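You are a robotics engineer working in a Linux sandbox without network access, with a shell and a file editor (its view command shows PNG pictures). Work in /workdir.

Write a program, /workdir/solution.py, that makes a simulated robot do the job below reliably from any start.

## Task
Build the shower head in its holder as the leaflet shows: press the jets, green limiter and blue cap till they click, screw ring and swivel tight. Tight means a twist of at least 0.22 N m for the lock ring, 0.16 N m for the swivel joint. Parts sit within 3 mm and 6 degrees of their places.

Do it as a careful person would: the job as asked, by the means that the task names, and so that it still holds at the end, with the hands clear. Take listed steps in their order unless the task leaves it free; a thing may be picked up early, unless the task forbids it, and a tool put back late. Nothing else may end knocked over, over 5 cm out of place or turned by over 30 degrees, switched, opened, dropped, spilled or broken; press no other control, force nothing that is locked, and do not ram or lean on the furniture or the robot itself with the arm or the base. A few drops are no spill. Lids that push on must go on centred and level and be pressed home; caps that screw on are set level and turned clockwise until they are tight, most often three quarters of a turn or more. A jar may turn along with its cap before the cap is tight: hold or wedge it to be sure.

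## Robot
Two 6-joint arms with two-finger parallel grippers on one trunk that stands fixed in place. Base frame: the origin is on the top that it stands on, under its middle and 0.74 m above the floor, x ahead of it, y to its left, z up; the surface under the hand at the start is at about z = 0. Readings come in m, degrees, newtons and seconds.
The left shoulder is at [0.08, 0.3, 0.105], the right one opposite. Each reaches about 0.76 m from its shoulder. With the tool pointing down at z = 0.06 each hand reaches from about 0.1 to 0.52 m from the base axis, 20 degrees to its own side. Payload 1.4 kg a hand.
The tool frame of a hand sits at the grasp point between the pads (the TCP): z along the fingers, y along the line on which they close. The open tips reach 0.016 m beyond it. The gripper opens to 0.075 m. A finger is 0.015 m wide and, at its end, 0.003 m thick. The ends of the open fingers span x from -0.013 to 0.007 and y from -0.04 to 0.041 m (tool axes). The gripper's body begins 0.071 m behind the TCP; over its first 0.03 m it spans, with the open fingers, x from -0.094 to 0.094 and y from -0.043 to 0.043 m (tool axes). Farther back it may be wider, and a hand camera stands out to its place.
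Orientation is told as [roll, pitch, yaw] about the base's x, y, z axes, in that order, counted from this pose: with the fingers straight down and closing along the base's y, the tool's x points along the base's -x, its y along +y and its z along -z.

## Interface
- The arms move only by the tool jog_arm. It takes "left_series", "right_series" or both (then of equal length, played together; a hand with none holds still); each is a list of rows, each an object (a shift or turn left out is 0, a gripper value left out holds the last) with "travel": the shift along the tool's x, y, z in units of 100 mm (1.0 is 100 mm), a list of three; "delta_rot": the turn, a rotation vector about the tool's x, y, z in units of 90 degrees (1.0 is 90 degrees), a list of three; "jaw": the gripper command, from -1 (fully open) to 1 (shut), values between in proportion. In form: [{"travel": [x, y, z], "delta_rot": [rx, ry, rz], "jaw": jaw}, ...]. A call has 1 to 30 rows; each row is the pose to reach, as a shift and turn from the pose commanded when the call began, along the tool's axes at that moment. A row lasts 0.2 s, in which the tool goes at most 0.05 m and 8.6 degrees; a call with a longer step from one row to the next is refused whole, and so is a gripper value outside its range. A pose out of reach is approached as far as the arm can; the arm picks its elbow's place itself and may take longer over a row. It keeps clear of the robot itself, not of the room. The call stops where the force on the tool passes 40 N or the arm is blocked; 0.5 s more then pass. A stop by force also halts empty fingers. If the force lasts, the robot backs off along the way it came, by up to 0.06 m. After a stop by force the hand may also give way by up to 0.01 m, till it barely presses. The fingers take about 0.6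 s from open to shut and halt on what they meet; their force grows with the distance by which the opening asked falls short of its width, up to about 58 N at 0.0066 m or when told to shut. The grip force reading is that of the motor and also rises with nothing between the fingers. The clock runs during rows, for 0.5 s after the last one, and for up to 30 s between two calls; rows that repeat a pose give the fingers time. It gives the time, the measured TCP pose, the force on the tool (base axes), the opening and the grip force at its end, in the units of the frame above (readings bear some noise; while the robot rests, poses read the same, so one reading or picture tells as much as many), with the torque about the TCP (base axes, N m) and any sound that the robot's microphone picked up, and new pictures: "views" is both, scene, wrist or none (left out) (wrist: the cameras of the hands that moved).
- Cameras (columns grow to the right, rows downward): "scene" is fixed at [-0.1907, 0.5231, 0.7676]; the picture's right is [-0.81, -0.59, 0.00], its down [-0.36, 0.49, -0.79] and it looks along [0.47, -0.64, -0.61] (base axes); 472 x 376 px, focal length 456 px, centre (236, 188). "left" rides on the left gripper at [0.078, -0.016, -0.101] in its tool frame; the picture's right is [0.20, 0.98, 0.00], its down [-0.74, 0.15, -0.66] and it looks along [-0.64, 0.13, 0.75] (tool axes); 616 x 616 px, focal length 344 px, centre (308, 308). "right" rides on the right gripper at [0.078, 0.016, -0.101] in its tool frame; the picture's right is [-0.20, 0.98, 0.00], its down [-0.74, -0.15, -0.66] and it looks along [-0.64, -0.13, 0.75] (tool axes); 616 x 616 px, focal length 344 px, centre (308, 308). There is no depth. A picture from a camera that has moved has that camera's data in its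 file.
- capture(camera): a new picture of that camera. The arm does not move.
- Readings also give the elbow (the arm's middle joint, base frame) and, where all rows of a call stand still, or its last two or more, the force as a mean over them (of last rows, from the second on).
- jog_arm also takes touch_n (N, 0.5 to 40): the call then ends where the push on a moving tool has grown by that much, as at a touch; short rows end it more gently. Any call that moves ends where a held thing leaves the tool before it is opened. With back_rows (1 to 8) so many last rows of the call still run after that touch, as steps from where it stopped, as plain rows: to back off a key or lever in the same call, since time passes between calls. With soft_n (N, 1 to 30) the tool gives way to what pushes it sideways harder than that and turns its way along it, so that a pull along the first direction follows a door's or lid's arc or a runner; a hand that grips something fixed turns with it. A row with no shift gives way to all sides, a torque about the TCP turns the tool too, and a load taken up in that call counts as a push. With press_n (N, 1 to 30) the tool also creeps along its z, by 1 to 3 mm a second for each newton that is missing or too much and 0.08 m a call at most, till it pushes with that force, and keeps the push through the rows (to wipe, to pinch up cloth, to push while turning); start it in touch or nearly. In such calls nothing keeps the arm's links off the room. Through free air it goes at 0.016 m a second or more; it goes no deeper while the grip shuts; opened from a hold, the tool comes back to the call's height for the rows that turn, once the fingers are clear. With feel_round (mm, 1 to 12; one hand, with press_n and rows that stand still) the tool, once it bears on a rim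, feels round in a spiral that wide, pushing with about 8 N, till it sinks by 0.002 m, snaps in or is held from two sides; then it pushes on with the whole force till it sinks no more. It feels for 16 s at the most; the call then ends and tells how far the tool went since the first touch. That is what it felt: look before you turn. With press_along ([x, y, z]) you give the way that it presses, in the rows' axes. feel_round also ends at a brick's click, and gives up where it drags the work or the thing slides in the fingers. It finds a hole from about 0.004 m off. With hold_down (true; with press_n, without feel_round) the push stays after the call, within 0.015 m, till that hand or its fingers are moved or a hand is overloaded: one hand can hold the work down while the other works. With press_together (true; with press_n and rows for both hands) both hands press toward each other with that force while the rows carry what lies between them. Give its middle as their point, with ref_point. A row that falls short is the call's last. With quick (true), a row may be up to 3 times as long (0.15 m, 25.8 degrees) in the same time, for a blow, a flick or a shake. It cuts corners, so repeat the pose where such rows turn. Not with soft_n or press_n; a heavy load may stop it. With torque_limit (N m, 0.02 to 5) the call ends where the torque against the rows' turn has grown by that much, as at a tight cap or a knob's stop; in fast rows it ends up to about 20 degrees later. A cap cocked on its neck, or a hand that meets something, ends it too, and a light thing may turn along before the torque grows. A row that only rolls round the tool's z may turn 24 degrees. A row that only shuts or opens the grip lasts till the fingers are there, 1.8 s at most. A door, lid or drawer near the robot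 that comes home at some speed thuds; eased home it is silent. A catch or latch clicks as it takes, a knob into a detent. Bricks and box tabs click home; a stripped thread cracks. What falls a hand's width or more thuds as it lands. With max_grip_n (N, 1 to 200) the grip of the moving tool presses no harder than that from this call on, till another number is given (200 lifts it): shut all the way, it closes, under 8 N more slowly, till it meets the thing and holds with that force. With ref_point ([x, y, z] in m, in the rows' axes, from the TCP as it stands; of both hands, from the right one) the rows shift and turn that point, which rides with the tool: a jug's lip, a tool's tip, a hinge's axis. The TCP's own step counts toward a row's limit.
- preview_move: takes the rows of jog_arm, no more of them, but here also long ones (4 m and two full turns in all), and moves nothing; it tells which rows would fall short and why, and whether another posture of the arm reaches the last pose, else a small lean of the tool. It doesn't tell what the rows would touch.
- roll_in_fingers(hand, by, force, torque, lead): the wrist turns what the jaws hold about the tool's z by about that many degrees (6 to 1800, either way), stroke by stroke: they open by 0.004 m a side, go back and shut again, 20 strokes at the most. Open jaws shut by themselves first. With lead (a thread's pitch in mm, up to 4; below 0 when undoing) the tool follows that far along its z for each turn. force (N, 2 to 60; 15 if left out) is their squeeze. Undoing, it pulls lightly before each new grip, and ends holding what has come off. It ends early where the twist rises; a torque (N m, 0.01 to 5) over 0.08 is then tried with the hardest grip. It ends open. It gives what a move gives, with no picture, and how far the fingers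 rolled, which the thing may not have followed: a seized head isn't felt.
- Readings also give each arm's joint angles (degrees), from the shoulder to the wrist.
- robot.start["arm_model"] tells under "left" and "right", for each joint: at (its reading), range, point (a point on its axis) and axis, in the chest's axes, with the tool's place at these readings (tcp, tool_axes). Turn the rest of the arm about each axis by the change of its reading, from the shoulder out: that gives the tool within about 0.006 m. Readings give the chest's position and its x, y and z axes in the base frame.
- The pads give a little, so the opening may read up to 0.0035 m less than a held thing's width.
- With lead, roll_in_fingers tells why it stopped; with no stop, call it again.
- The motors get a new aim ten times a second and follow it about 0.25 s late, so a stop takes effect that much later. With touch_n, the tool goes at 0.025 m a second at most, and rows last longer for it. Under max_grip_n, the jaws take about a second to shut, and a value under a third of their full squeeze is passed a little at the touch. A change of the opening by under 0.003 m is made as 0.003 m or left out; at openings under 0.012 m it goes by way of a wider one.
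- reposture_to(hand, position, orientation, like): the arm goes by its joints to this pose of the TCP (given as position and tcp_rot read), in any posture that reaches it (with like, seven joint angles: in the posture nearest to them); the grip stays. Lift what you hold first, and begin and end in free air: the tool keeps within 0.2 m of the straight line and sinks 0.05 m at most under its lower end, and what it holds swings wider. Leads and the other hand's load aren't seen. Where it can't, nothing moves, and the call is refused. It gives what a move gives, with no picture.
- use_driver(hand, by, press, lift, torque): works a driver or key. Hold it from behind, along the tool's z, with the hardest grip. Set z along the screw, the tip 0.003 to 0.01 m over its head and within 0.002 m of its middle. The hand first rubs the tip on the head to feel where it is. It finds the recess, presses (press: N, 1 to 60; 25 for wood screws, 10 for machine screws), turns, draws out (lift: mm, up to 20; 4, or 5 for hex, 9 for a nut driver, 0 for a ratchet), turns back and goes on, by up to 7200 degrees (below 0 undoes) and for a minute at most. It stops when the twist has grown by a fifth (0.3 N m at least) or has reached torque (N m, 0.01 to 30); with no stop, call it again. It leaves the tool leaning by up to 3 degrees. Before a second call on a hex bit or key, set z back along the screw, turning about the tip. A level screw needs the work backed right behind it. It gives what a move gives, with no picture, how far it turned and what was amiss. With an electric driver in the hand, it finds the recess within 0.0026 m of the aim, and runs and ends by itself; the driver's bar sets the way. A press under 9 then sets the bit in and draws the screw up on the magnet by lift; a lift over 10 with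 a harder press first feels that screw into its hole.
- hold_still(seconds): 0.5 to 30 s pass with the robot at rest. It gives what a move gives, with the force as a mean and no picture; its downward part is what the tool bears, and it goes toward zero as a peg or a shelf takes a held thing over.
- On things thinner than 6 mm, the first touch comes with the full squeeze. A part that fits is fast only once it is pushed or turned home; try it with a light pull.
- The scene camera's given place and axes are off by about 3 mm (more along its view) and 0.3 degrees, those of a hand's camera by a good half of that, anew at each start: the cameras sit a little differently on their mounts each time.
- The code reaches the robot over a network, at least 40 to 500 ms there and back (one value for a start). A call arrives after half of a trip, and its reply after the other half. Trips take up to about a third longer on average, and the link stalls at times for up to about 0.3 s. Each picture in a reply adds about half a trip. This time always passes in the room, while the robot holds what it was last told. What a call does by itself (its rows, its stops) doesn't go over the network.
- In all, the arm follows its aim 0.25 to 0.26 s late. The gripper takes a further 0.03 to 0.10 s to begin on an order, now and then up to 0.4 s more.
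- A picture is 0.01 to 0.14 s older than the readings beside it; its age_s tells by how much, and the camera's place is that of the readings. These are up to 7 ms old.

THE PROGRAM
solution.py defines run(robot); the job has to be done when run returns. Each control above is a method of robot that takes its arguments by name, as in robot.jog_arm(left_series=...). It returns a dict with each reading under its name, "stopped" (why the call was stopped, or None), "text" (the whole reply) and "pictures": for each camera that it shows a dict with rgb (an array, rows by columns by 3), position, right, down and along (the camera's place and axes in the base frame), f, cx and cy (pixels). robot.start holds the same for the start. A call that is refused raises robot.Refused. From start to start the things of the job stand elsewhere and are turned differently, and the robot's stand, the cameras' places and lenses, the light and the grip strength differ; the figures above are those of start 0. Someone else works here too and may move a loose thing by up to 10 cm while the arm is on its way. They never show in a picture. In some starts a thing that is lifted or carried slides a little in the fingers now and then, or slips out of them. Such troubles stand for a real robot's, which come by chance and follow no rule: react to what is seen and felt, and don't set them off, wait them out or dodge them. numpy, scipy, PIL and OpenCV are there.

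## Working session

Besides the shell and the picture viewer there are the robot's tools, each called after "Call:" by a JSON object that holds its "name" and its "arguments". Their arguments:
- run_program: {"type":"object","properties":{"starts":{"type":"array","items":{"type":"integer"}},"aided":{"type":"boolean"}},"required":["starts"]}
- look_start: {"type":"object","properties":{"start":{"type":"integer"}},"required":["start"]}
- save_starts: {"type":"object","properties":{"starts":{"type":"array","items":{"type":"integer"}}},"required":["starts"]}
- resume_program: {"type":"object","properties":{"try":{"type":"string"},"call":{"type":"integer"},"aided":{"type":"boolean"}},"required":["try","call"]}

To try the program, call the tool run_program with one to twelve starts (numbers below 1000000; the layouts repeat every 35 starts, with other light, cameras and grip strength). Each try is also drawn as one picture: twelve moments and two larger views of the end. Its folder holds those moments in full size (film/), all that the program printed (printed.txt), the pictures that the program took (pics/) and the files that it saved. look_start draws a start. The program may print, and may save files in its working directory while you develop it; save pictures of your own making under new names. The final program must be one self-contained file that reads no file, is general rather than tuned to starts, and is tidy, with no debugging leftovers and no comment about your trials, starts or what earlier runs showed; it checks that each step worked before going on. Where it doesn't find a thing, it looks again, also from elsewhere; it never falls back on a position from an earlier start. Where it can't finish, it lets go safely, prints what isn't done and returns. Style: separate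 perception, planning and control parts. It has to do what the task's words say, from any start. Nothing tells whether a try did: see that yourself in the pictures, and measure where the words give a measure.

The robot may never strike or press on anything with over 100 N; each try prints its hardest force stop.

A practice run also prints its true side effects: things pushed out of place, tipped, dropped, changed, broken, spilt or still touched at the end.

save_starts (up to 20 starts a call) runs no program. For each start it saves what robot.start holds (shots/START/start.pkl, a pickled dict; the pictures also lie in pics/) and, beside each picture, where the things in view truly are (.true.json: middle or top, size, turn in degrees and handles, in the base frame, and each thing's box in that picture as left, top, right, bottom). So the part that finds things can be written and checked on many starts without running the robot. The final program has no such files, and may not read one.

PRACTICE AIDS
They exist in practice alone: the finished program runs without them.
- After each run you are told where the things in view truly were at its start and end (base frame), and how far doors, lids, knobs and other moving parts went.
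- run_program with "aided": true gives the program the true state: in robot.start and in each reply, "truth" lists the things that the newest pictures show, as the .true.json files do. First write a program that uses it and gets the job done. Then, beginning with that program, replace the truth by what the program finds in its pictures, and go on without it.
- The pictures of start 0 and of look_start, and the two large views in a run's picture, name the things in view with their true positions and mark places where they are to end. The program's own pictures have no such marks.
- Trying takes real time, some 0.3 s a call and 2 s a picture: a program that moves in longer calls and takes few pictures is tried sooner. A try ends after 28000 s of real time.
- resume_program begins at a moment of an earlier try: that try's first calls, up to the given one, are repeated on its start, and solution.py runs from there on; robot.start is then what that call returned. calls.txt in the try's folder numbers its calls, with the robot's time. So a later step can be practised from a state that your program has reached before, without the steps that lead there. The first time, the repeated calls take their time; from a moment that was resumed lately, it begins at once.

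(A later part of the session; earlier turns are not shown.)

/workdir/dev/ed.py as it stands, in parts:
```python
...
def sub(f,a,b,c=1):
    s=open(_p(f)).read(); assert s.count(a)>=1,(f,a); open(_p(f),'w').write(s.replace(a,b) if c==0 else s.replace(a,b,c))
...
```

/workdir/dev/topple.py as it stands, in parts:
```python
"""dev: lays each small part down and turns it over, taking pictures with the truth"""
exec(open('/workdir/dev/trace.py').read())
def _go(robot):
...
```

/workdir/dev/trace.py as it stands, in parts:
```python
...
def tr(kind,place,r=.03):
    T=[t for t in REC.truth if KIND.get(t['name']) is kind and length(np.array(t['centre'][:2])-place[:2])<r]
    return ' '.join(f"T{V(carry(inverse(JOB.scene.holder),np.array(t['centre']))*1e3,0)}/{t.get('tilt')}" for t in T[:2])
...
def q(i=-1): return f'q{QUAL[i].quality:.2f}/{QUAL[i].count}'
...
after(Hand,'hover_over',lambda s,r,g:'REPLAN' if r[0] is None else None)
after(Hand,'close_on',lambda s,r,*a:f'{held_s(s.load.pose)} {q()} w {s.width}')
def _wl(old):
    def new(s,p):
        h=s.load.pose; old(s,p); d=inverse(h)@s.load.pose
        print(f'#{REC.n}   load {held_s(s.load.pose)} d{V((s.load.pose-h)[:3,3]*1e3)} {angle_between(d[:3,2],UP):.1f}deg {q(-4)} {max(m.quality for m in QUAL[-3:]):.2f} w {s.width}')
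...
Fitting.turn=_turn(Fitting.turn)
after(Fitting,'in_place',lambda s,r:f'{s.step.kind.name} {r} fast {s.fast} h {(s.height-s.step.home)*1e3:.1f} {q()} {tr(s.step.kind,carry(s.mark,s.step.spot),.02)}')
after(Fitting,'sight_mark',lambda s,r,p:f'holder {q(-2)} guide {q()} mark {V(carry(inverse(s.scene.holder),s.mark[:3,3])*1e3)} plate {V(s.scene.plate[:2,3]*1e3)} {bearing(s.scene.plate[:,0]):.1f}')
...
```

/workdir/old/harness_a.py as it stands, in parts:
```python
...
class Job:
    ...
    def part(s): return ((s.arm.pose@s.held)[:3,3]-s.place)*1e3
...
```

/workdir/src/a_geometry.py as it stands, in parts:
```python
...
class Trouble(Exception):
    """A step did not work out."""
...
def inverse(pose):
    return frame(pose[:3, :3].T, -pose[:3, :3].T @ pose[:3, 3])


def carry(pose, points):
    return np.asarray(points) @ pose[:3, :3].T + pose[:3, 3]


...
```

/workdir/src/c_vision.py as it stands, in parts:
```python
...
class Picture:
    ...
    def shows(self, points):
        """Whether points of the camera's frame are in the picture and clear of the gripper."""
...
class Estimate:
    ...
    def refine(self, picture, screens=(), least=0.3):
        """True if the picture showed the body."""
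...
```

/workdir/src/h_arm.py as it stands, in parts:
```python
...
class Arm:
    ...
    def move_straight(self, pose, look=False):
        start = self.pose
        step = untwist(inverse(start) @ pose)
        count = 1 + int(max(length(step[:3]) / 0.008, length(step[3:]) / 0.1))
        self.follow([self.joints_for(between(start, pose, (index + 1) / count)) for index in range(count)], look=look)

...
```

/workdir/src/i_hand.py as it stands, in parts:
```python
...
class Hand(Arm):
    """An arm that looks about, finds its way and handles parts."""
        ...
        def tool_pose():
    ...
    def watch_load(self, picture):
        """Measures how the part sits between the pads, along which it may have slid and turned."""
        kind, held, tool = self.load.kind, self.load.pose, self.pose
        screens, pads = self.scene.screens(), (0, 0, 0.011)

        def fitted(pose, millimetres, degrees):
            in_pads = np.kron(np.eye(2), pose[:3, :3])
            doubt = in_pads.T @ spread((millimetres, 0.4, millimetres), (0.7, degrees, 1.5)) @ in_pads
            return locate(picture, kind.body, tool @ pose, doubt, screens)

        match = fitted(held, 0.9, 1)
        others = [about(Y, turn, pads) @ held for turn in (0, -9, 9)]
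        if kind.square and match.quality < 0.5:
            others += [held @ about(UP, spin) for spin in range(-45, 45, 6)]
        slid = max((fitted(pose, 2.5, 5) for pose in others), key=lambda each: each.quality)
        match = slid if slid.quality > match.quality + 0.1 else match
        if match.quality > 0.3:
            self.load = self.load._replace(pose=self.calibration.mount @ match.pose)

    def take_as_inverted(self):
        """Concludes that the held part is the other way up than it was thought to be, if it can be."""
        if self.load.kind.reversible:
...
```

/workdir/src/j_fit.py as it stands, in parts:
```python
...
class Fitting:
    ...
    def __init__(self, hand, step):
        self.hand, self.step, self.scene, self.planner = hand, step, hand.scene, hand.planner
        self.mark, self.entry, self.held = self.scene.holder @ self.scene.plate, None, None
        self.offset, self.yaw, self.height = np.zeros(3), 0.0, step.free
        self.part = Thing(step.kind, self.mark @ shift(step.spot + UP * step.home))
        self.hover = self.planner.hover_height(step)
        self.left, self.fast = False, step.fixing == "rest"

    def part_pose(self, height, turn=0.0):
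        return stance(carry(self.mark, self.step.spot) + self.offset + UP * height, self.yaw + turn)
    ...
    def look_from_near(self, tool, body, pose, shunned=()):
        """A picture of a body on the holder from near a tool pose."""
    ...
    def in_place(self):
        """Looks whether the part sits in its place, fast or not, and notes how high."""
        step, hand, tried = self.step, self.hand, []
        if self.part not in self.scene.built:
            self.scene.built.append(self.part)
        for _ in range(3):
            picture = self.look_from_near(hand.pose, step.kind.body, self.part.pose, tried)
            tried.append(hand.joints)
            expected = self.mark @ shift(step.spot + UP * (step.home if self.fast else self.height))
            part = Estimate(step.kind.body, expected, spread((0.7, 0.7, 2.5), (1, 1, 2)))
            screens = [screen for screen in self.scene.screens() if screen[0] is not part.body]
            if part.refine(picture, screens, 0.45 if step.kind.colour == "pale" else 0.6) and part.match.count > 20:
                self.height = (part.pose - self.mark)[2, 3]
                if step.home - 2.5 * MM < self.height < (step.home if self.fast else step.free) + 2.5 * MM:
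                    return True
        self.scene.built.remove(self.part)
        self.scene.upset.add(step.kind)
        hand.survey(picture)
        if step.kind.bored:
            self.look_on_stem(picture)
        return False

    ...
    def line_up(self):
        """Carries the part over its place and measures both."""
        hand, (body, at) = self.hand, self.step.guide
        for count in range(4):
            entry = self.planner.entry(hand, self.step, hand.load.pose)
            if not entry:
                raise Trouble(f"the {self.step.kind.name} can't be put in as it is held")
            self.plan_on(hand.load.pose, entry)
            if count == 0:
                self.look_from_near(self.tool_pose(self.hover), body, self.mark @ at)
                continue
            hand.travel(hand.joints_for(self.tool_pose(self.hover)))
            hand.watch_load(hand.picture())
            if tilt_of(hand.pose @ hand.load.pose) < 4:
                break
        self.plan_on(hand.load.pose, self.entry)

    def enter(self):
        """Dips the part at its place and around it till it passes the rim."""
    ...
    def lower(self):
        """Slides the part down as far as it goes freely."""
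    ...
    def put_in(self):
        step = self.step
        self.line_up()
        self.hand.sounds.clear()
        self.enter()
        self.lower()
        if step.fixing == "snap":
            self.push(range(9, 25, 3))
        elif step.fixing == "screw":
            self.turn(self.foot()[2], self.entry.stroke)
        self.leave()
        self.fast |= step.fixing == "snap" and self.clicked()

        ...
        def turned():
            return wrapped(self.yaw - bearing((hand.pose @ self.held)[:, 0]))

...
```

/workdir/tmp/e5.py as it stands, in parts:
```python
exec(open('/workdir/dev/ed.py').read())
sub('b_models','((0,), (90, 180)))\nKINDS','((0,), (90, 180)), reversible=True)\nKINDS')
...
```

View /workdir/tmp/a.png

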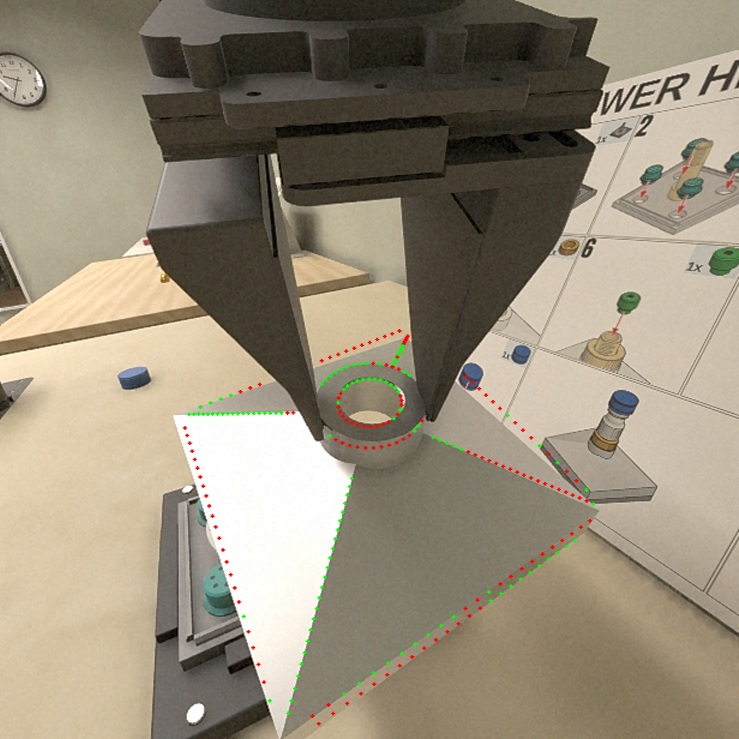

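```bash
cd /workdir; export OMP_NUM_THREADS=1; mkdir -p old/v11; cp src/*.py old/v11/; cat dev/ed.py; cat > tmp/e.py <<'E'
exec(open('/workdir/dev/ed.py').read())
sub('i_hand','''        """Measures how the part sits between the pads, along which it may have slid and turned."""''',
'''        """Measures how the part sits between the pads, along which it may have slid and turned; gives how well
        it matches."""''')
sub('i_hand','''            self.load = self.load._replace(pose=self.calibration.mount @ match.pose)

''','''            self.load = self.load._replace(pose=self.calibration.mount @ match.pose)
        return match.quality

''')
sub('j_fit','''            hand.watch_load(hand.picture())
            if tilt_of''','''            if hand.watch_load(hand.picture()) < 0.45 and self.step.kind.square:
                raise Trouble(f"the {self.step.kind.name} sits askew in the fingers")
            if tilt_of''')
sub('j_fit','''        self.enter()
        self.lower()
''','''        try:
            self.enter()
            self.lower()
        except Trouble:
            self.hand.move_straight(self.tool_pose(self.hover))
            raise
''')
sub('j_fit','''        for _ in range(3):
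            picture = self.look_from_near(hand.pose, step.kind.body, self.part.pose, tried)
            tried.append(hand.joints)
''','''        for _ in range(3):
            near = hand.pose if self.left else self.tool_pose(self.hover)
            picture = self.look_from_near(near, step.kind.body, self.part.pose, tried)
            tried.append(hand.joints)
''')
sub('j_fit','''            if part.refine(picture, screens, 0.45 if step.kind.colour == "pale" else 0.6) and part.match.count > 20:
''','''            shown = picture.shows(carry(inverse(picture.pose) @ expected, step.kind.cloud)).mean() > 0.5
            if shown and part.refine(picture, screens, 0.45 if step.kind.colour == "pale" else 0.6) and part.match.count > 20:
''')
E
python3 tmp/e.py
python3 - <<'E'
s=open('/workdir/dev/trace.py').read()
s=s.replace("h=s.load.pose; old(s,p); d=","h=s.load.pose; r=old(s,p); d=").replace("""w {s.width}')
    return new
Hand.watch_load""","""w {s.width}'); return r
    return new
Hand.watch_load""")
s=s.replace("{q()} {tr(s.step.kind,carry(s.mark,s.step.spot),.02)}')","{q()} shown {s.hand.picture().shows(carry(inverse(s.hand.picture().pose)@s.part.pose,s.step.kind.cloud)).mean():.2f} {tr(s.step.kind,carry(s.mark,s.step.spot),.02)}')")
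open('/workdir/dev/trace.py','w').write(s)
E
grep -n "return r$" dev/trace.py | head; echo '{"range":[90,200],"spreader":1,"shell":2,"cap":1}' > dev/inject.json; sed -n 211,402p src/g_plan.py
```

```text
def _p(f): return f'/workdir/src/{f}.py' if '/' not in f else f
def sub(f,a,b,c=1):
    s=open(_p(f)).read(); assert s.count(a)>=1,(f,a); open(_p(f),'w').write(s.replace(a,b) if c==0 else s.replace(a,b,c))
def span(f,a,b,new):
    s=open(_p(f)).read(); i=s.index(a); j=s.index(b,i) if b else len(s); open(_p(f),'w').write(s[:i]+new+s[j:])
21:            s.n+=1; s.keep(name,kw,r); return r
31:        return r
53:        print(f'#{REC.n}   load {held_s(s.load.pose)} d{V((s.load.pose-h)[:3,3]*1e3)} {angle_between(d[:3,2],UP):.1f}deg {q(-4)} {max(m.quality for m in QUAL[-3:]):.2f} w {s.width}'); return r
75:        TW.clear(); r=old(s,*a); print(f'#{REC.n}   turn {r[0]:.0f} {r[1]} {V((s.foot()-UP*s.step.home)*1e3)} w {s.hand.width} T {V(TW,2)}'); return r
    @staticmethod
    def ease(router, tool, least_gap, way=None):
        """How easy a tool pose is for an arm, with the way up from it; -inf if it can't be had."""
        calibration = router.calibration
        way = way_up(calibration.linkage, tool) if way is None else way
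        joints = [calibration.solve(shift(rise) @ tool) for rise in (0 * way, 0.01 * unit(way), way)]
        room = min(map(calibration.linkage.room, joints))
        if room < 1.5:
            return -math.inf
        gaps = np.array([router.gaps(each) for each in joints])
        if (gaps.min(0) < (1.5 * MM, least_gap, 0)).any():
            return -math.inf
        clearance = np.minimum((gaps[1, 0], gaps[1:, 1].min(), gaps[:, 2].min() - 0.01), (0.018, 0.014, 0)) @ (0.5, 1, 1)
        strain = abs(joints[0][5]) / 30 + abs(joints[0][4] - 90) / 15 + 14 * calibration.linkage.wrist_reach(joints[0]) ** 2
        return clearance / MM + min(room, 10) / 2 - strain

    @staticmethod
    def blindness(router, tool, point, rise):
        """What it costs if something stands between the camera and a point, at a tool pose or over it."""
        eye = (tool @ router.calibration.mount)[:3, 3]
        sight = np.vstack([np.linspace(eye + UP * up, point + UP * up / 4, 14)[:-3] for up in (0, rise)])
        return 10 * (router.space.distances(sight)[1:].min() < 4 * MM)

    def grasps(self, arm, thing, holds, former=None):
        """The ways for an arm to take a part with these holds, easiest first. former is where it is till then."""
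        routers = {width: self.router(arm, (width, opened(width)), without=former or thing)
                   for width in {hold.width for hold in holds}}
        found = []
        for hold in holds:
            router = routers[hold.width]
            for tool in tool_poses(thing.pose, hold):
                ease = self.ease(router, tool, 2 * MM) - self.mistrust(arm, tool)
                if ease > -math.inf:
                    ease -= self.blindness(router, tool, thing.place, HOVER)
                    exact = hold._replace(pose=inverse(tool) @ thing.pose) if thing.kind.square else hold
                    found.append(Grasp(arm, thing, exact, tool, ease))
        return sorted(found, key=lambda grasp: -grasp.ease)

    def mistrust(self, arm, tool):
        """What it costs that grasps like this one have come to nothing."""
        steps = [untwist(inverse(grasp.tool) @ tool) for grasp in self.failures if grasp.arm is arm]
        count = sum(length(step[:3]) < 0.02 and length(step[3:]) < 0.4 for step in steps)
        return 7 * count if count < 3 else math.inf

    def hover_height(self, step):
        """How high a part's foot is held over its place before it goes in."""
        tops = [part.pose[2, 3] + part.kind.height for part in self.scene.built]
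        return (step.mouth if step.spot.any() else max([94 * MM, *tops])) + 0.022

    def entry(self, arm, step, held, router=None, rise=None):
        """The easiest way to put a held part in from so high, or None."""
        router = router or self.router(arm, (step.kind.grip_width, opened(step.kind.grip_width)))
        spot, rise = carry(self.scene.holder, step.spot) + UP * step.home, rise or self.hover_height(step) - step.home
        yaws = bearing(self.scene.holder[:, 0]) + np.arange(0, 360, 90 if step.kind.square else 10)
        tools = [stance(spot, yaw) @ inverse(held) for yaw in yaws]
        eases = np.array([self.ease(router, tool, 0.3 * MM, UP * rise) for tool in tools])
        if step.spot.any():
            eases -= [self.blindness(router, tool, spot + step.kind.middle, rise) for tool in tools]
        entries = []
        for count in range(3, 13) if step.fixing == "screw" else (0,):
            worst = np.min([np.roll(eases, back) for back in range(count + 1)], axis=0)
            entries.append(Entry(yaws[worst.argmax()], count * 10, worst.max() + count * 0.8))
        best = max(entries, key=lambda entry: entry.ease)
        return best if best.ease > -math.inf else None

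    def builder(self, step, favoured):
        """The arm that is to put a part in: the favoured one, unless the other has it much easier."""
        if self.builders[0] is not step:
            eases = {}
            for arm, tilt in itertools.product(self.able, self.TILTS):
                entry = self.entry(arm, step, holding(step.kind, tilt).pose)
                eases[arm] = max(eases.get(arm, -math.inf), entry.ease - tilt_cost(tilt) if entry else -math.inf)
            self.builders = step, eases
        return max(self.able, key=lambda arm: self.builders[1][arm] + 4 * (arm is favoured))

    def direct_grasp(self, arm, thing, step):
        """The best grasp with which the arm can both take the part and put it in, or None."""
        if not thing.upright:
            return None
        kind, found = thing.kind, []
        router = self.router(arm, (kind.grip_width, opened(kind.grip_width)), without=thing)
        for tilt in self.TILTS:
            for grasp in self.grasps(arm, thing, [holding(kind, tilt)])[:6 if kind.square else 1]:
                entry = self.entry(arm, step, grasp.hold.pose, router)
                if entry:
                    found.append(grasp._replace(ease=grasp.ease + entry.ease - tilt_cost(tilt)))
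        return max(found, key=lambda grasp: grasp.ease, default=None)

    def best_hold(self, arm, step, way):
        """The best hold of a sort (holding or pressing) on a part that is in its place, and the entry for it."""
        holds = [way(step.kind, tilt) for tilt in self.TILTS]
        router = self.router(arm, holds[0].width and opened(holds[0].width))
        found = [(hold, self.entry(arm, step, hold.pose, router, 0.035)) for hold in holds]
        found = [(hold, entry) for hold, entry in found if entry]
        if not found:
            raise Trouble(f"the {step.kind.name} can't be reached in its place")
        return max(found, key=lambda each: each[1].ease - tilt_cost(each[0].tilt))

    # ---- setting down

    def room_at(self, spots, thing):
        """How far these spots of the bench are from everything but one part."""
        space, points = self.space(STAND_BALLS, thing), spots.reshape(-1, 3) * (1, 1, 0) + UP * 0.008
        to_stand = (np.linalg.norm(points[:, None] - space.balls[:, :3], axis=2) - space.balls[:, 3]).min(1)
        return np.minimum(space.distances(points)[1:].min(0), to_stand).reshape(spots.shape[:-1])

    def free_spots(self, thing, builder):
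        """Spots of the bench with room for a part, the handiest for the building arm first."""
        spots = self.scene.cells.reshape(*self.scene.unseen.shape, 3)[::2, ::2].reshape(-1, 3)
        room = self.room_at(spots, thing) - max(thing.kind.radius, thing.kind.height / 2)
        reach = np.linalg.norm((spots - builder.linkage.root)[:, :2], axis=1)
        cost = np.abs(reach - 0.3) + 0.25 * np.linalg.norm(spots - thing.place, axis=1) - 4 * np.minimum(room, 0.07)
        usable = (room > 0.015) & self.scene.over_bench(spots, 0.1) & (reach > 0.17) & (reach < 0.56)
        return spots[usable][np.argsort(cost[usable])]

    def handy(self, builder, step, thing, former):
        """Whether the building arm gets on easily with a part that rests so: puts it in, or stands it up."""
        kind = thing.kind
        if thing.upright:
            return any(self.grasps(builder, thing, [hold], former) and self.entry(builder, step, hold.pose)
                       for hold in (holding(kind, tilt) for tilt in self.TILTS))
        grasps = self.grasps(builder, thing, holds_between(kind, thing.pose, kind.releases[1]), former)
        return bool(grasps) and grasps[0].ease > 16

    def set_down(self, arm, thing, hold, rest, step, handy=True):
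        """A resting pose in which the arm can leave a part that it holds so, if need be handy for its step; or None."""
        builder = self.builder(step, arm)
        router, tried = self.router(arm, (hold.width, opened(hold.width)), without=thing), 0
        kind, lying, back = thing.kind, abs(rest[2, 2]) < 0.99, inverse(hold.pose)
        for spot in self.free_spots(thing, builder)[:300]:
            poses = [stance(spot, yaw) @ spun for yaw in range(0, 360, 20) for spun in (spins(rest) if lying else [rest])]
            eases = np.array([self.ease(router, pose @ back, 8 * MM) if (pose @ back)[2, 2] < 0
                              else -math.inf for pose in poses])
            order = [index for index in np.argsort(-eases) if eases[index] > -math.inf]
            for index in order if tilt_of(rest) > 20 or kind.square else order[:1]:
                if not handy or self.handy(builder, step, Thing(kind, kind.settled(poses[index])), thing):
                    return poses[index]
            tried += bool(order)
            if tried > 6:
                break
        return None

    def relay(self, thing, step, bonus):
        """A grasp and a resting pose that bring a part nearer to being put in, or None.
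        Standing it up is worth the bonus in ease."""
        choices = []
        for rest, arm in itertools.product(thing.kind.releases[:1 if thing.upright else None], self.able):
            grasps = self.grasps(arm, thing, holds_between(thing.kind, thing.pose, rest))
            lean = tilt_of(rest) - tilt_of(thing.kind.settled(rest))
            extra = bonus * (tilt_of(rest) < 20) + 2 * (arm is self.builder(step, arm)) - lean / 4
            scores = [grasp.ease - angle_between(grasp.tool[:3, 2], -UP) / 12 + extra for grasp in grasps]
            choices += sorted(zip(scores, grasps, itertools.repeat(rest)), key=lambda choice: -choice[0])[:4]
        for _, grasp, rest in sorted(choices, key=lambda choice: -choice[0]):
            if self.set_down(grasp.arm, thing, grasp.hold, rest, step) is not None:
                return grasp, rest
        return None

    # ---- dragging

    def ways_to_drag(self, thing):
        """Straight lines of shifts from a part, and what each gains in room or reach; nothing where it is blocked."""
        ways = spokes(np.arange(24) * math.tau / 24)[:, None] * np.arange(0, 0.16, 0.015)[:, None]
        spots, cloud = thing.place * (1, 1, 0) + ways, carry(thing.pose, thing.kind.cloud)
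        outline = cloud[(cloud @ spokes(np.arange(12) * math.tau / 12).T).argmax(0)]
        outline = np.vstack([outline, (outline + np.roll(outline, 1, 0)) / 2])
        room = self.room_at(ways[:, :, None] + outline, thing).min(2)
        clear = np.logical_and.accumulate(room > min(room[0, 0] - 1 * MM, 3 * MM), axis=1)
        strain = np.min([np.abs(np.linalg.norm(spots - arm.linkage.root, axis=2) - 0.38) for arm in self.able], axis=0)
        worth = 0.3 * np.minimum(room, 0.05) - np.maximum(strain, 0.2) - 0.03 * np.linalg.norm(ways, axis=2)
        return ways, np.where(clear & self.scene.over_bench(spots, 0.05), worth - worth[0, 0], 0)

    def easiest(self, arm, router, tools):
        """The few easiest of some tool poses for dragging, each with its ease."""
        eases = [self.ease(router, tool, 2 * MM) - angle_between(tool[:3, 2], -UP) / 6 - self.mistrust(arm, tool)
                 for tool in tools]
        return [(eases[index], tools[index]) for index in np.argsort(eases)[::-1][:6] if eases[index] > -math.inf]

    def haul(self, thing):
        """The best way to drag a part that no hand can take, or None."""
        (ways, gains), found = self.ways_to_drag(thing), []
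        for arm in self.able:
            router, wary = self.router(arm, 0.0, without=thing), self.router(arm, 0.0)
            hooked = self.easiest(arm, router, hooks(thing, arm.linkage.root))
            for line_of_ways, line_of_gains in zip(ways, gains):
                heading, count = unit(line_of_ways[1]), line_of_gains.argmax() + 1
                for ease, tool in hooked + self.easiest(arm, wary, pushes(thing, heading)) if count > 1 else ():
                    for way, gain in zip(line_of_ways[:count], line_of_gains):
                        if self.ease(router, shift(way + 0.015 * heading) @ tool, 1 * MM) == -math.inf:
                            break
                        if gain > 4 * MM:
                            found.append(Haul(arm, thing, tool, way + 0.015 * heading, ease + 200 * gain))
        return max(found, key=lambda haul: haul.ease, default=None)
```

Call:
{"name": "run_program", "arguments": {"starts": [6,13,17,21], "aided": true}}

```text
start 6: the program ran to its end; ended at 1406 s after 540 calls; force stops 0; side effects: none; picture: runs/053_start6/film.png
truly, at the start (base frame, m): water spreader middle [0.319, 0.165, 0.007], turned 153.0 degrees; back shell middle [0.432, -0.339, 0.024], turned -97.0 degrees; grit filter middle [0.401, 0.081, 0.011], turned -84.0 degrees; jet insert middle [0.21, 0.133, 0.01], turned -22.0 degrees; jet insert middle [0.513, 0.093, 0.01], turned -75.0 degrees; jet insert middle [0.244, -0.089, 0.01], turned -153.0 degrees; jet insert middle [0.427, 0.252, 0.01], turned 0.0 degrees; lock ring middle [0.166, -0.074, 0.006], turned 104.0 degrees; flow limiter middle [0.266, -0.214, 0.008], turned 55.0 degrees; swivel joint middle [0.176, -0.216, 0.016], turned -104.0 degrees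; dust cap middle [0.243, 0.268, 0.009], turned -65.0 degrees; shower face plate middle [0.36, -0.108, 0.053], turned -90.0 degrees; leaflet middle [0.633, -0.192, 0.133], turned -86.0 degrees
truly, at the end (base frame, m): back shell middle [0.359, -0.109, 0.044], turned -91.0 degrees; grit filter middle [0.359, -0.108, 0.137], turned -102.0 degrees; lock ring middle [0.36, -0.108, 0.074], turned 120.0 degrees; swivel joint middle [0.36, -0.108, 0.111], turned -83.0 degrees; dust cap middle [0.36, -0.108, 0.142], turned -163.0 degrees

start 13: the program ran to its end; ended at 1693 s after 683 calls; force stops 0; side effects: none; picture: runs/053_start13/film.png
truly, at the start (base frame, m): water spreader middle [0.479, 0.082, 0.007], turned 137.0 degrees; back shell middle [0.367, -0.385, 0.024], turned 101.0 degrees; grit filter middle [0.43, -0.189, 0.011], turned -114.0 degrees; jet insert middle [0.308, 0.078, 0.01], turned -138.0 degrees; jet insert middle [0.128, -0.123, 0.01], turned -173.0 degrees; jet insert middle [0.372, -0.076, 0.01], turned -57.0 degrees; jet insert middle [0.163, -0.183, 0.01], turned 99.0 degrees; lock ring middle [0.21, -0.355, 0.006], turned -170.0 degrees; swivel joint middle [0.16, -0.256, 0.016], turned -59.0 degrees; dust cap middle [0.225, 0.168, 0.009], turned 93.0 degrees; shower face plate middle [0.31, -0.208, 0.053], turned -90.0 degrees; leaflet middle [0.578, -0.211, 0.133], turned -87.0 degrees
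truly, at the end (base frame, m): water spreader middle [0.31, -0.208, 0.041], turned -11.0 degrees; back shell middle [0.31, -0.209, 0.044], turned 179.0 degrees; grit filter middle [0.31, -0.209, 0.137], turned -83.0 degrees; jet insert middle [0.276, -0.242, 0.023], turned 174.0 degrees; jet insert middle [0.276, -0.174, 0.023], turned 175.0 degrees; lock ring middle [0.31, -0.208, 0.074], turned -67.0 degrees; flow limiter middle [0.31, -0.208, 0.096], turned 98.0 degrees; swivel joint middle [0.31, -0.208, 0.111], turned -93.0 degrees; dust cap middle [0.31, -0.208, 0.142], turned 95.0 degrees

start 17: the program ran to its end; ended at 1494 s after 583 calls; force stops 0; side effects: none; picture: runs/053_start17/film.png
truly, at the start (base frame, m): water spreader middle [0.326, 0.069, 0.007], turned 73.0 degrees; back shell middle [0.392, -0.366, 0.024], turned -60.0 degrees; grit filter middle [0.44, 0.179, 0.011], turned 157.0 degrees; jet insert middle [0.487, -0.086, 0.01], turned -15.0 degrees; jet insert middle [0.332, 0.266, 0.01], turned 42.0 degrees; jet insert middle [0.492, -0.187, 0.01], turned -29.0 degrees; jet insert middle [0.184, -0.055, 0.01], turned 36.0 degrees; lock ring middle [0.219, -0.189, 0.006], turned -138.0 degrees; flow limiter middle [0.266, -0.308, 0.008], turned 17.0 degrees; swivel joint middle [0.354, -0.222, 0.016], turned 160.0 degrees; dust cap middle [0.456, 0.039, 0.009], turned -95.0 degrees; shower face plate middle [0.36, -0.108, 0.053], turned -90.0 degrees; leaflet middle [0.638, -0.088, 0.133], turned -92.0 degrees
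truly, at the end (base frame, m): back shell middle [0.36, -0.108, 0.044], turned -1.0 degrees; lock ring middle [0.36, -0.108, 0.074], turned -37.0 degrees; swivel joint middle [0.36, -0.108, 0.111], turned -34.0 degrees; dust cap middle [0.36, -0.108, 0.142], turned -136.0 degrees

start 21: the program ran to its end; ended at 1564 s after 620 calls; force stops 0; side effects: none; picture: runs/053_start21/film.png
truly, at the start (base frame, m): water spreader middle [0.443, 0.031, 0.007], turned 99.0 degrees; back shell middle [0.316, -0.639, 0.024], turned 87.0 degrees; grit filter middle [0.266, 0.013, 0.011], turned 127.0 degrees; jet insert middle [0.199, -0.062, 0.01], turned 35.0 degrees; jet insert middle [0.23, -0.165, 0.01], turned -108.0 degrees; jet insert middle [0.185, -0.349, 0.01], turned 158.0 degrees; jet insert middle [0.172, 0.066, 0.01], turned -114.0 degrees; lock ring middle [0.273, -0.485, 0.006], turned -152.0 degrees; flow limiter middle [0.44, -0.38, 0.008], turned 94.0 degrees; swivel joint middle [0.45, -0.229, 0.016], turned 85.0 degrees; dust cap middle [0.313, -0.151, 0.009], turned 136.0 degrees; shower face plate middle [0.31, -0.308, 0.053], turned -90.0 degrees; leaflet middle [0.596, -0.297, 0.133], turned -89.0 degrees
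truly, at the end (base frame, m): water spreader middle [0.31, -0.308, 0.041], turned 75.0 degrees; back shell middle [0.31, -0.308, 0.044], turned -91.0 degrees; grit filter middle [0.31, -0.308, 0.137], turned 66.0 degrees; jet insert middle [0.275, -0.342, 0.024], turned -121.0 degrees; jet insert middle [0.344, -0.275, 0.023], turned -136.0 degrees; jet insert middle [0.343, -0.343, 0.023], turned 161.0 degrees; lock ring middle [0.31, -0.308, 0.074], turned -76.0 degrees; flow limiter middle [0.31, -0.308, 0.096], turned 124.0 degrees; swivel joint middle [0.31, -0.308, 0.111], turned -134.0 degrees; dust cap middle [0.31, -0.308, 0.142], turned 109.0 degrees
```

```bash
cd /workdir; for s in 6 13 17 21; do echo "=== $s"; grep -E "DROP|Trying|Giving|built|Traceback|Error|cpu|!!" runs/053_start$s/log.txt | cut -c1-170 | head -30; done; grep -h "in_place.*True fast" runs/053*/log.txt | grep -v False\ fast | sed -E 's/.*in_place ([a-z ]+) True.*shown ([0-9.]+).*/\1 \2/' | sort | awk '{k=$1; if(!(k in s)){s[k]=1; print}}'
```

```text
=== 6
#137 DROP spreader from (-77 110 123) -> (-76 111 14)/11
Trying again: the spreader slipped out of the fingers.
#172 DROP shell from (71 -171 72) -> (66 -171 24)/0
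Trying again: the shell slipped out of the fingers.
#188 DROP shell from (62 -161 48) -> (72 -167 24)/0
Trying again: the shell slipped out of the fingers.
#513 DROP cap from (-167 76 52) -> (-165 74 9)/0
Trying again: the cap slipped out of the fingers.
The shower head is built.
cpu 183
=== 13
#128 DROP spreader from (-26 100 136) -> (-32 126 14)/10
Trying again: the spreader slipped out of the fingers.
#162 DROP shell from (55 -172 48) -> (64 -165 24)/0
Trying again: the shell slipped out of the fingers.
      #177 !! heard: thud
#179 DROP shell from (52 -168 108) -> (54 -159 24)/0
Trying again: the shell slipped out of the fingers.
      #505 !! heard: thud
#507 DROP cap from (28 134 175) -> (64 187 9)/180
Trying again: the cap slipped out of the fingers.
Trying again: the cap doesn't go in.
Trying again: the cap doesn't go in.
Trying again: the cap doesn't go in.
The shower head is built.
cpu 359
=== 17
Trying again: the jet has been moved.
Trying again: the jet has been moved.
#131 DROP spreader from (-33 169 44) -> (-36 167 7)/0
Trying again: the spreader slipped out of the fingers.
#167 DROP shell from (46 -210 68) -> (57 -204 24)/0
Trying again: the shell slipped out of the fingers.
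#184 DROP shell from (57 -121 97) -> (73 -121 39)/16
Trying again: the shell slipped out of the fingers.
      #469 !! heard: thud
#471 DROP cap from (76 124 119) -> (54 103 16)/154
Trying again: the cap slipped out of the fingers.
Trying again: the cap doesn't go in.
The shower head is built.
cpu 298
=== 21
      #74 !! stopped in row 25 (right hand): the held thing left the tool; the commanded pose is now the measured one
Trying again: the jet slipped out of the fingers.
#123 DROP spreader from (80 80 123) -> (84 88 16)/14
Trying again: the spreader slipped out of the fingers.
#162 DROP shell from (48 -98 116) -> (58 -100 40)/16
Trying again: the shell slipped out of the fingers.
Trying again: the shell isn't where it was seen.
#183 DROP shell from (54 -86 105) -> (30 -121 40)/16
Trying again: the shell slipped out of the fingers.
Trying again: the shell isn't where it was seen.
Trying again: the limiter wasn't gripped as planned.
#595 DROP cap from (5 153 52) -> (-15 137 9)/0
Trying again: the cap slipped out of the fingers.
The shower head is built.
cpu 315
cap 1.00
filter 1.00
jet 1.00
limiter 0.99
lock ring 1.00
shell 0.90
spreader 1.00
swivel 1.00
```

```bash
cd /workdir; grep -E "jet|push|enter" runs/053_start21/log.txt | head -32 | cut -c1-200; grep -B8 -A6 "limiter wasn't" runs/053_start21/log.txt | cut -c1-200; grep -A75 "DROP cap" runs/053_start13/log.txt | grep -v "sight_mark\|  load" | cut -c1-220; ls runs/053_start21
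```

```text
#20 search True swi(139 80 16)42 jet(-125 -41 10)46 lim(130 -72 8)12 loc(-37 -176 6)56 she(5 -327 25)22 jet(-81 142 10)34 cap(3 156 9)45 jet(-138 373 10)32 jet(-111 245 10)20 spr(134 338 7)44 fil(-44 
#20 plan jet (-81 142 10) T(-84 140 10)/0 tilt0 0 by right tilt 0 w 22 ease 52.7 direct [10s]
#33 enter (0.4 1.3 -0.6) (-0.4 0.1 -4.4)
#39 push True F [1.0, 0.4, 18.0] (0.2 0.1 -1.1)
#43 in_place jet True fast True h 0.1 q0.78/38 shown 1.00 T(31 32 23)/0
#43 plan jet (-125 -41 10) T(-127 -45 10)/0 tilt0 0 by right tilt 0 w 22 ease 50.8 direct [7s]
#56 enter (-0.0 0.2 -1.2) (-0.1 0.4 -6.0)
#61 push True F [0.0, -0.2, 18.5] (-1.1 2.1 -1.4)
#65 in_place jet True fast True h 0.2 q0.89/39 shown 1.00 T(-38 31 23)/0
#65 plan jet (-111 247 10) T(-117 242 10)/0 tilt0 0 by right tilt 0 w 22 ease 50.8 direct [5s]
Trying again: the jet slipped out of the fingers.
#76 in_place jet True fast False h 1.4 q0.86/72 shown 1.00 T(-36 -37 24)/0
#83 push True F [0.7, 1.5, 4.5] (0.4 -0.9 -2.6)
#87 in_place jet True fast True h -0.4 q0.86/44 shown 1.00 T(-36 -37 24)/0
#87 plan jet (-138 373 10) T(-145 370 10)/0 tilt0 0 by right tilt 0 w 22 ease 50.5 direct [3s]
#103 enter (-0.3 -0.7 -1.5) (0.1 -0.2 -1.9) (-0.1 -0.4 -1.7) (0.8 -0.4 -1.7) (0.9 1.0 -1.3) (0.0 0.4 -6.2)
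#107 push True F [1.1, -0.5, 17.2] (0.4 1.2 -1.6)
#111 in_place jet True fast True h 0.6 q0.91/43 shown 1.00 T(31 -37 23)/0
#143 enter (1.0 1.0 -6.0)
#205 enter (0.2 0.4 -6.7)
#223 enter (0.5 0.9 -7.1)
#442 enter (0.7 0.4 -5.5)
#446 push True F [0.7, 0.0, 16.3] (0.2 -0.6 -1.5)
#485 enter (-0.8 0.6 -7.9)
#578 enter (1.0 -0.1 -6.1)
#611 enter (0.3 -0.4 -4.5)
#614 push True F [0.6, -0.3, 14.0] (0.6 0.2 -1.7)
#290   turn 119 False (0.0 -1.4 -0.8) w 0.0346 T (0.12)
#303   turn 12 False (1.3 1.1 -1.6) w 0.0325 T (-0.09 -0.02 0.10 -0.09 -0.03 0.04 0.13)
#320   turn 14 False (1.0 0.6 -1.0) w 0.0325 T (-0.10 0.05 0.17 0.17 0.06 -0.08 0.03 0.10)
#337   turn 17 False (1.7 1.5 -1.8) w 0.0325 T (-0.08 0.10 0.19 0.25 0.25 0.25 0.14 -0.03 0.03 0.13)
#358   turn 24 True (2.5 1.7 -1.7) w 0.0323 T (-0.04 0.10 0.20 0.38 0.34 0.30 0.13 0.19 -0.12 -0.03 0.07 0.26 0.30 0.38 0.48)
#362 sight_mark holder q0.85/145 guide q0.78/48 mark (0.2 -0.1 0.1) plate (0.1 0.0) -0.3
#362 in_place lock ring True fast True h -0.2 q0.89/103 shown 1.00 T(-2 -2 74)/0
#362 plan limiter (154 -102 8) T(155 -104 8)/180 tilt0 0 by right tilt 10 w 17 ease 50.1 direct
Trying again: the limiter wasn't gripped as planned.
#373 search True lim(157 -104 8)16
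#373 plan limiter (157 -104 8) T(156 -104 8)/180 tilt0 180 by right tilt -132 w 17 ease 21.0 relay to 90 [3s]
#380 close_on (-5.5 0.0 8.7) ax(42.8 -0.0) q0.83/52 w 0.016
#381   load (-6.4 0.0 9.0) ax(43.7 -0.2) d(-0.9 0.0 0.3) 1.4deg q0.79/21 0.94 w 0.016
#382   load (-6.4 0.0 8.9) ax(43.6 -0.5) d(0.0 -0.0 -0.1) 0.4deg q0.89/20 0.93 w 0.016
#386 put_down (-26 -195 9) now lim(-17 -198 8)15/65 T(-18 -201 8)/66
#507 DROP cap from (28 134 175) -> (64 187 9)/180
Trying again: the cap slipped out of the fingers.
#512 in_place cap False fast False h 1.0 q0.35/129 shown 1.00 
#512 search True cap(63 182 9)36
#512 plan cap (63 182 9) T(64 187 9)/180 tilt0 0 by right tilt 20 w 36 ease 42.7 direct
#517 close_on (3.8 0.0 23.5) ax(-19.7 -0.0) q0.87/79 w 0.0346
#520 line_up yaw -0 stroke 0 ease 22.8
#529 enter (1.0 0.3 7.6) (1.1 0.5 7.6) (1.1 0.5 7.7) (1.0 1.4 7.6) (1.4 0.4 7.7) (1.2 0.9 7.7) (1.3 0.7 7.7) (0.9 -0.5 7.7)
Trying again: the cap doesn't go in.
#536 put_down (40 -190 18) now cap(40 -190 9)72/180 T(49 -184 9)/180
#536 plan cap (40 -190 9) T(49 -184 9)/180 tilt0 180 by right tilt -138 w 36 ease 25.3 relay to 90 [3s]
#543 close_on (-4.2 -0.0 7.7) ax(38.5 0.0) q0.77/114 w 0.034
#549 put_down (36 -198 18) now cap(56 -155 9)47/0 T(63 -151 9)/180
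#549 plan cap (56 -155 9) T(63 -151 9)/180 tilt0 0 by right tilt 20 w 36 ease 44.2 direct
#556 close_on (5.0 0.0 21.9) ax(-19.7 -0.0) q0.88/80 w 0.0348
#559 line_up yaw -10 stroke 0 ease 22.0
#575 enter (-0.4 0.1 7.4) (-0.1 0.4 7.4) (0.2 0.1 7.6) (0.7 0.2 7.6) (1.2 0.3 7.5) (1.1 0.4 7.6) (0.8 1.2 7.5) (1.0 0.8 7.5) (1.0 0.8 7.6) (1.5 0.2 7.5) (1.9 0.4 7.5) (2.0 0.3 7.6) (1.1 1.3 7.5) (-0.4 0.8 7.5) (-0.5 0.5 
Trying again: the cap doesn't go in.
#582 put_down (40 -190 18) now cap(41 -190 9)72/180 
#582 plan cap (41 -190 9)  tilt0 180 by right tilt -138 w 36 ease 25.3 relay to 90 [3s]
#591 close_on (-4.2 -0.0 8.7) ax(38.3 0.0) q0.73/114 w 0.0348
#597 put_down (36 -198 18) now cap(60 -163 9)46/0 T(67 -158 9)/180
#597 plan cap (60 -163 9) T(67 -158 9)/180 tilt0 0 by right tilt 10 w 36 ease 44.0 direct
#604 close_on (2.6 0.0 23.0) ax(-10.0 -0.0) q0.89/86 w 0.0348
#607 line_up yaw -1 stroke 0 ease 20.1
#627 enter (0.7 0.6 8.0) (0.8 0.3 8.0) (0.7 0.1 8.0) (0.7 0.9 8.0) (0.9 0.2 8.0) (0.5 0.5 8.1) (0.3 0.9 8.0) (0.0 -0.3 7.9) (-0.4 -0.9 7.9) (0.0 -0.7 7.9) (0.5 -0.3 7.9) (1.2 0.6 7.9) (1.0 0.9 7.8) (0.5 0.4 7.8) (-0.0 0.
Trying again: the cap doesn't go in.
#634 put_down (40 -190 18) now cap(41 -191 9)69/180 T(49 -186 9)/180
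#634 plan cap (41 -191 9) T(49 -186 9)/180 tilt0 180 by right tilt -138 w 36 ease 25.3 relay to 90 [3s]
#641 close_on (-4.7 -0.0 8.4) ax(38.2 0.0) q0.78/114 w 0.0347
#647 put_down (36 -198 18) now cap(42 -191 18)42/90 T(52 -186 18)/90
#647 plan cap (42 -191 18) T(52 -186 18)/90 tilt0 90 by right tilt 66 w 36 ease 23.0 relay to 16
#657 close_on (12.7 0.0 18.9) ax(-52.5 -0.0) q0.81/113 w 0.0342
#663 put_down (38 -189 5) now cap(44 -195 8)82/0 T(54 -189 9)/0
#663 plan cap (44 -195 8) T(54 -189 9)/0 tilt0 0 by right tilt 10 w 36 ease 43.6 direct
#670 close_on (2.6 -0.0 23.2) ax(-10.0 0.0) q0.91/84 w 0.0343
#673 line_up yaw -0 stroke 0 ease 20.0
#675 enter (1.0 -0.6 -5.0)
#675 lower (1.0 -0.6 -1.3)
#677 push True F [-0.1, 1.3, 10.7] (0.7 -0.4 -1.3)
#681 in_place cap True fast True h -0.7 q0.97/92 shown 1.00 T(5 4 142)/0
The shower head is built.
cpu 359
calls.pkl
calls.txt
film
film.png
log.txt
pics
printed.txt
solution.py
```

```bash
cd /workdir; cat > tmp/e.py <<'E'
exec(open('/workdir/dev/ed.py').read())
sub('j_fit','''        self.hand.sounds.clear()
''','')
sub('j_fit','''        self.left, self.fast = False, step.fixing == "rest"
''','''        self.left, self.fast = False, step.fixing == "rest"
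        hand.sounds.clear()
''')
E
python3 tmp/e.py; grep -A22 "plan lock ring" runs/053_start21/log.txt | grep -v "sight_mark\|  load" | cut -c1-200; echo; for f in runs/04[4-9]*/log.txt runs/05[1-3]*/log.txt; do echo "$f: $(grep 'turn .* True' $f | sed -E 's/.* T \(/(/' | sed -E 's/.*(( [-0-9.]+){5})\)/\1/' | tr '\n' '|')"; done | cut -c6-
```

```text
#211 plan lock ring (-36 -176 6) T(-37 -180 6)/0 tilt0 0 by right tilt 0 w 36 ease 51.8 direct
#218 close_on (-0.1 0.0 20.7) ax(0.2 -0.0) q0.83/133 w 0.0324
#221 line_up yaw 50 stroke 120 ease 28.1
#223 enter (0.5 0.9 -7.1)
#226   turn 119 False (1.4 -0.7 3.4) w 0.0324 T (0.10)
#230 in_place lock ring True fast False h 3.9 q0.89/109 shown 1.00 T(-2 -2 79)/0
#236 come_down tilt 0 stroke 120 q0.91/105 mark (0.8 0.1 0.5) [4s]
#238   turn 119 False (0.7 -1.7 2.4) w 0.0325 T (0.08)
#246   turn 120 False (0.6 -0.9 1.6) w 0.0346 T (0.04)
#253   turn 119 False (0.6 -1.5 1.9) w 0.0343 T (0.10)
#260   turn 120 False (0.3 -1.1 1.4) w 0.0325 T (0.06)
#268   turn 120 False (0.5 -1.6 -0.1) w 0.0346 T (0.07)
#275   turn 120 False (0.5 -2.1 -0.8) w 0.0346 T (0.07)
#283   turn 120 False (0.2 -1.4 -1.2) w 0.0325 T (0.09)
#290   turn 119 False (0.0 -1.4 -0.8) w 0.0346 T (0.12)
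#303   turn 12 False (1.3 1.1 -1.6) w 0.0325 T (-0.09 -0.02 0.10 -0.09 -0.03 0.04 0.13)
#320   turn 14 False (1.0 0.6 -1.0) w 0.0325 T (-0.10 0.05 0.17 0.17 0.06 -0.08 0.03 0.10)

044_start11/log.txt: 
044_start46/log.txt: 
047_start11/log.txt: (-0.02 0.14 0.33 0.43 0.47)| 0.27 0.33 0.30 0.33 0.42|
047_start46/log.txt:  0.09 0.21 0.40 0.43 0.58|(-0.10 0.20 0.44)|
047_start69/log.txt: (-0.08 0.19 0.33 0.47)| 0.32 0.30 0.34 0.34 0.48|
047_start8/log.txt:  0.25 0.31 0.32 0.41 0.54| 0.24 0.30 0.28 0.26 0.40|
048_start0/log.txt: 
048_start1/log.txt: 
049_start2/log.txt:  0.28 0.37 0.38 0.45 0.53| 0.28 0.29 0.28 0.31 0.30|
049_start3/log.txt: 
049_start4/log.txt: 
049_start5/log.txt: (-0.06 0.11 0.26 0.35 0.50)|
051_start3/log.txt:  0.24 0.32 0.32 0.40 0.47| 0.30 0.33 0.33 0.36 0.54|
051_start4/log.txt:  0.20 0.28 0.37 0.40 0.49| 0.25 0.28 0.26 0.31 0.51|
051_start6/log.txt:  0.22 0.24 0.32 0.42 0.46| 0.27 0.30 0.28 0.29 0.41|
051_start7/log.txt: 
052_start13/log.txt:  0.32 0.32 0.32 0.35 0.70| 0.25 0.35 0.34 0.33 0.43|
052_start6/log.txt: 
052_start9/log.txt: 
053_start13/log.txt: (0.00 0.17 0.34 0.51)|(-0.19 0.16 0.35 0.36 0.41)|
053_start17/log.txt:  0.32 0.32 0.37 0.45 0.50|(-0.13 0.14 0.27 0.32 0.45)|
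053_start21/log.txt:  0.07 0.26 0.30 0.38 0.48|(-0.02 0.17 0.48)|
053_start6/log.txt:  0.24 0.26 0.33 0.42 0.56| 0.28 0.29 0.31 0.29 0.55|
```

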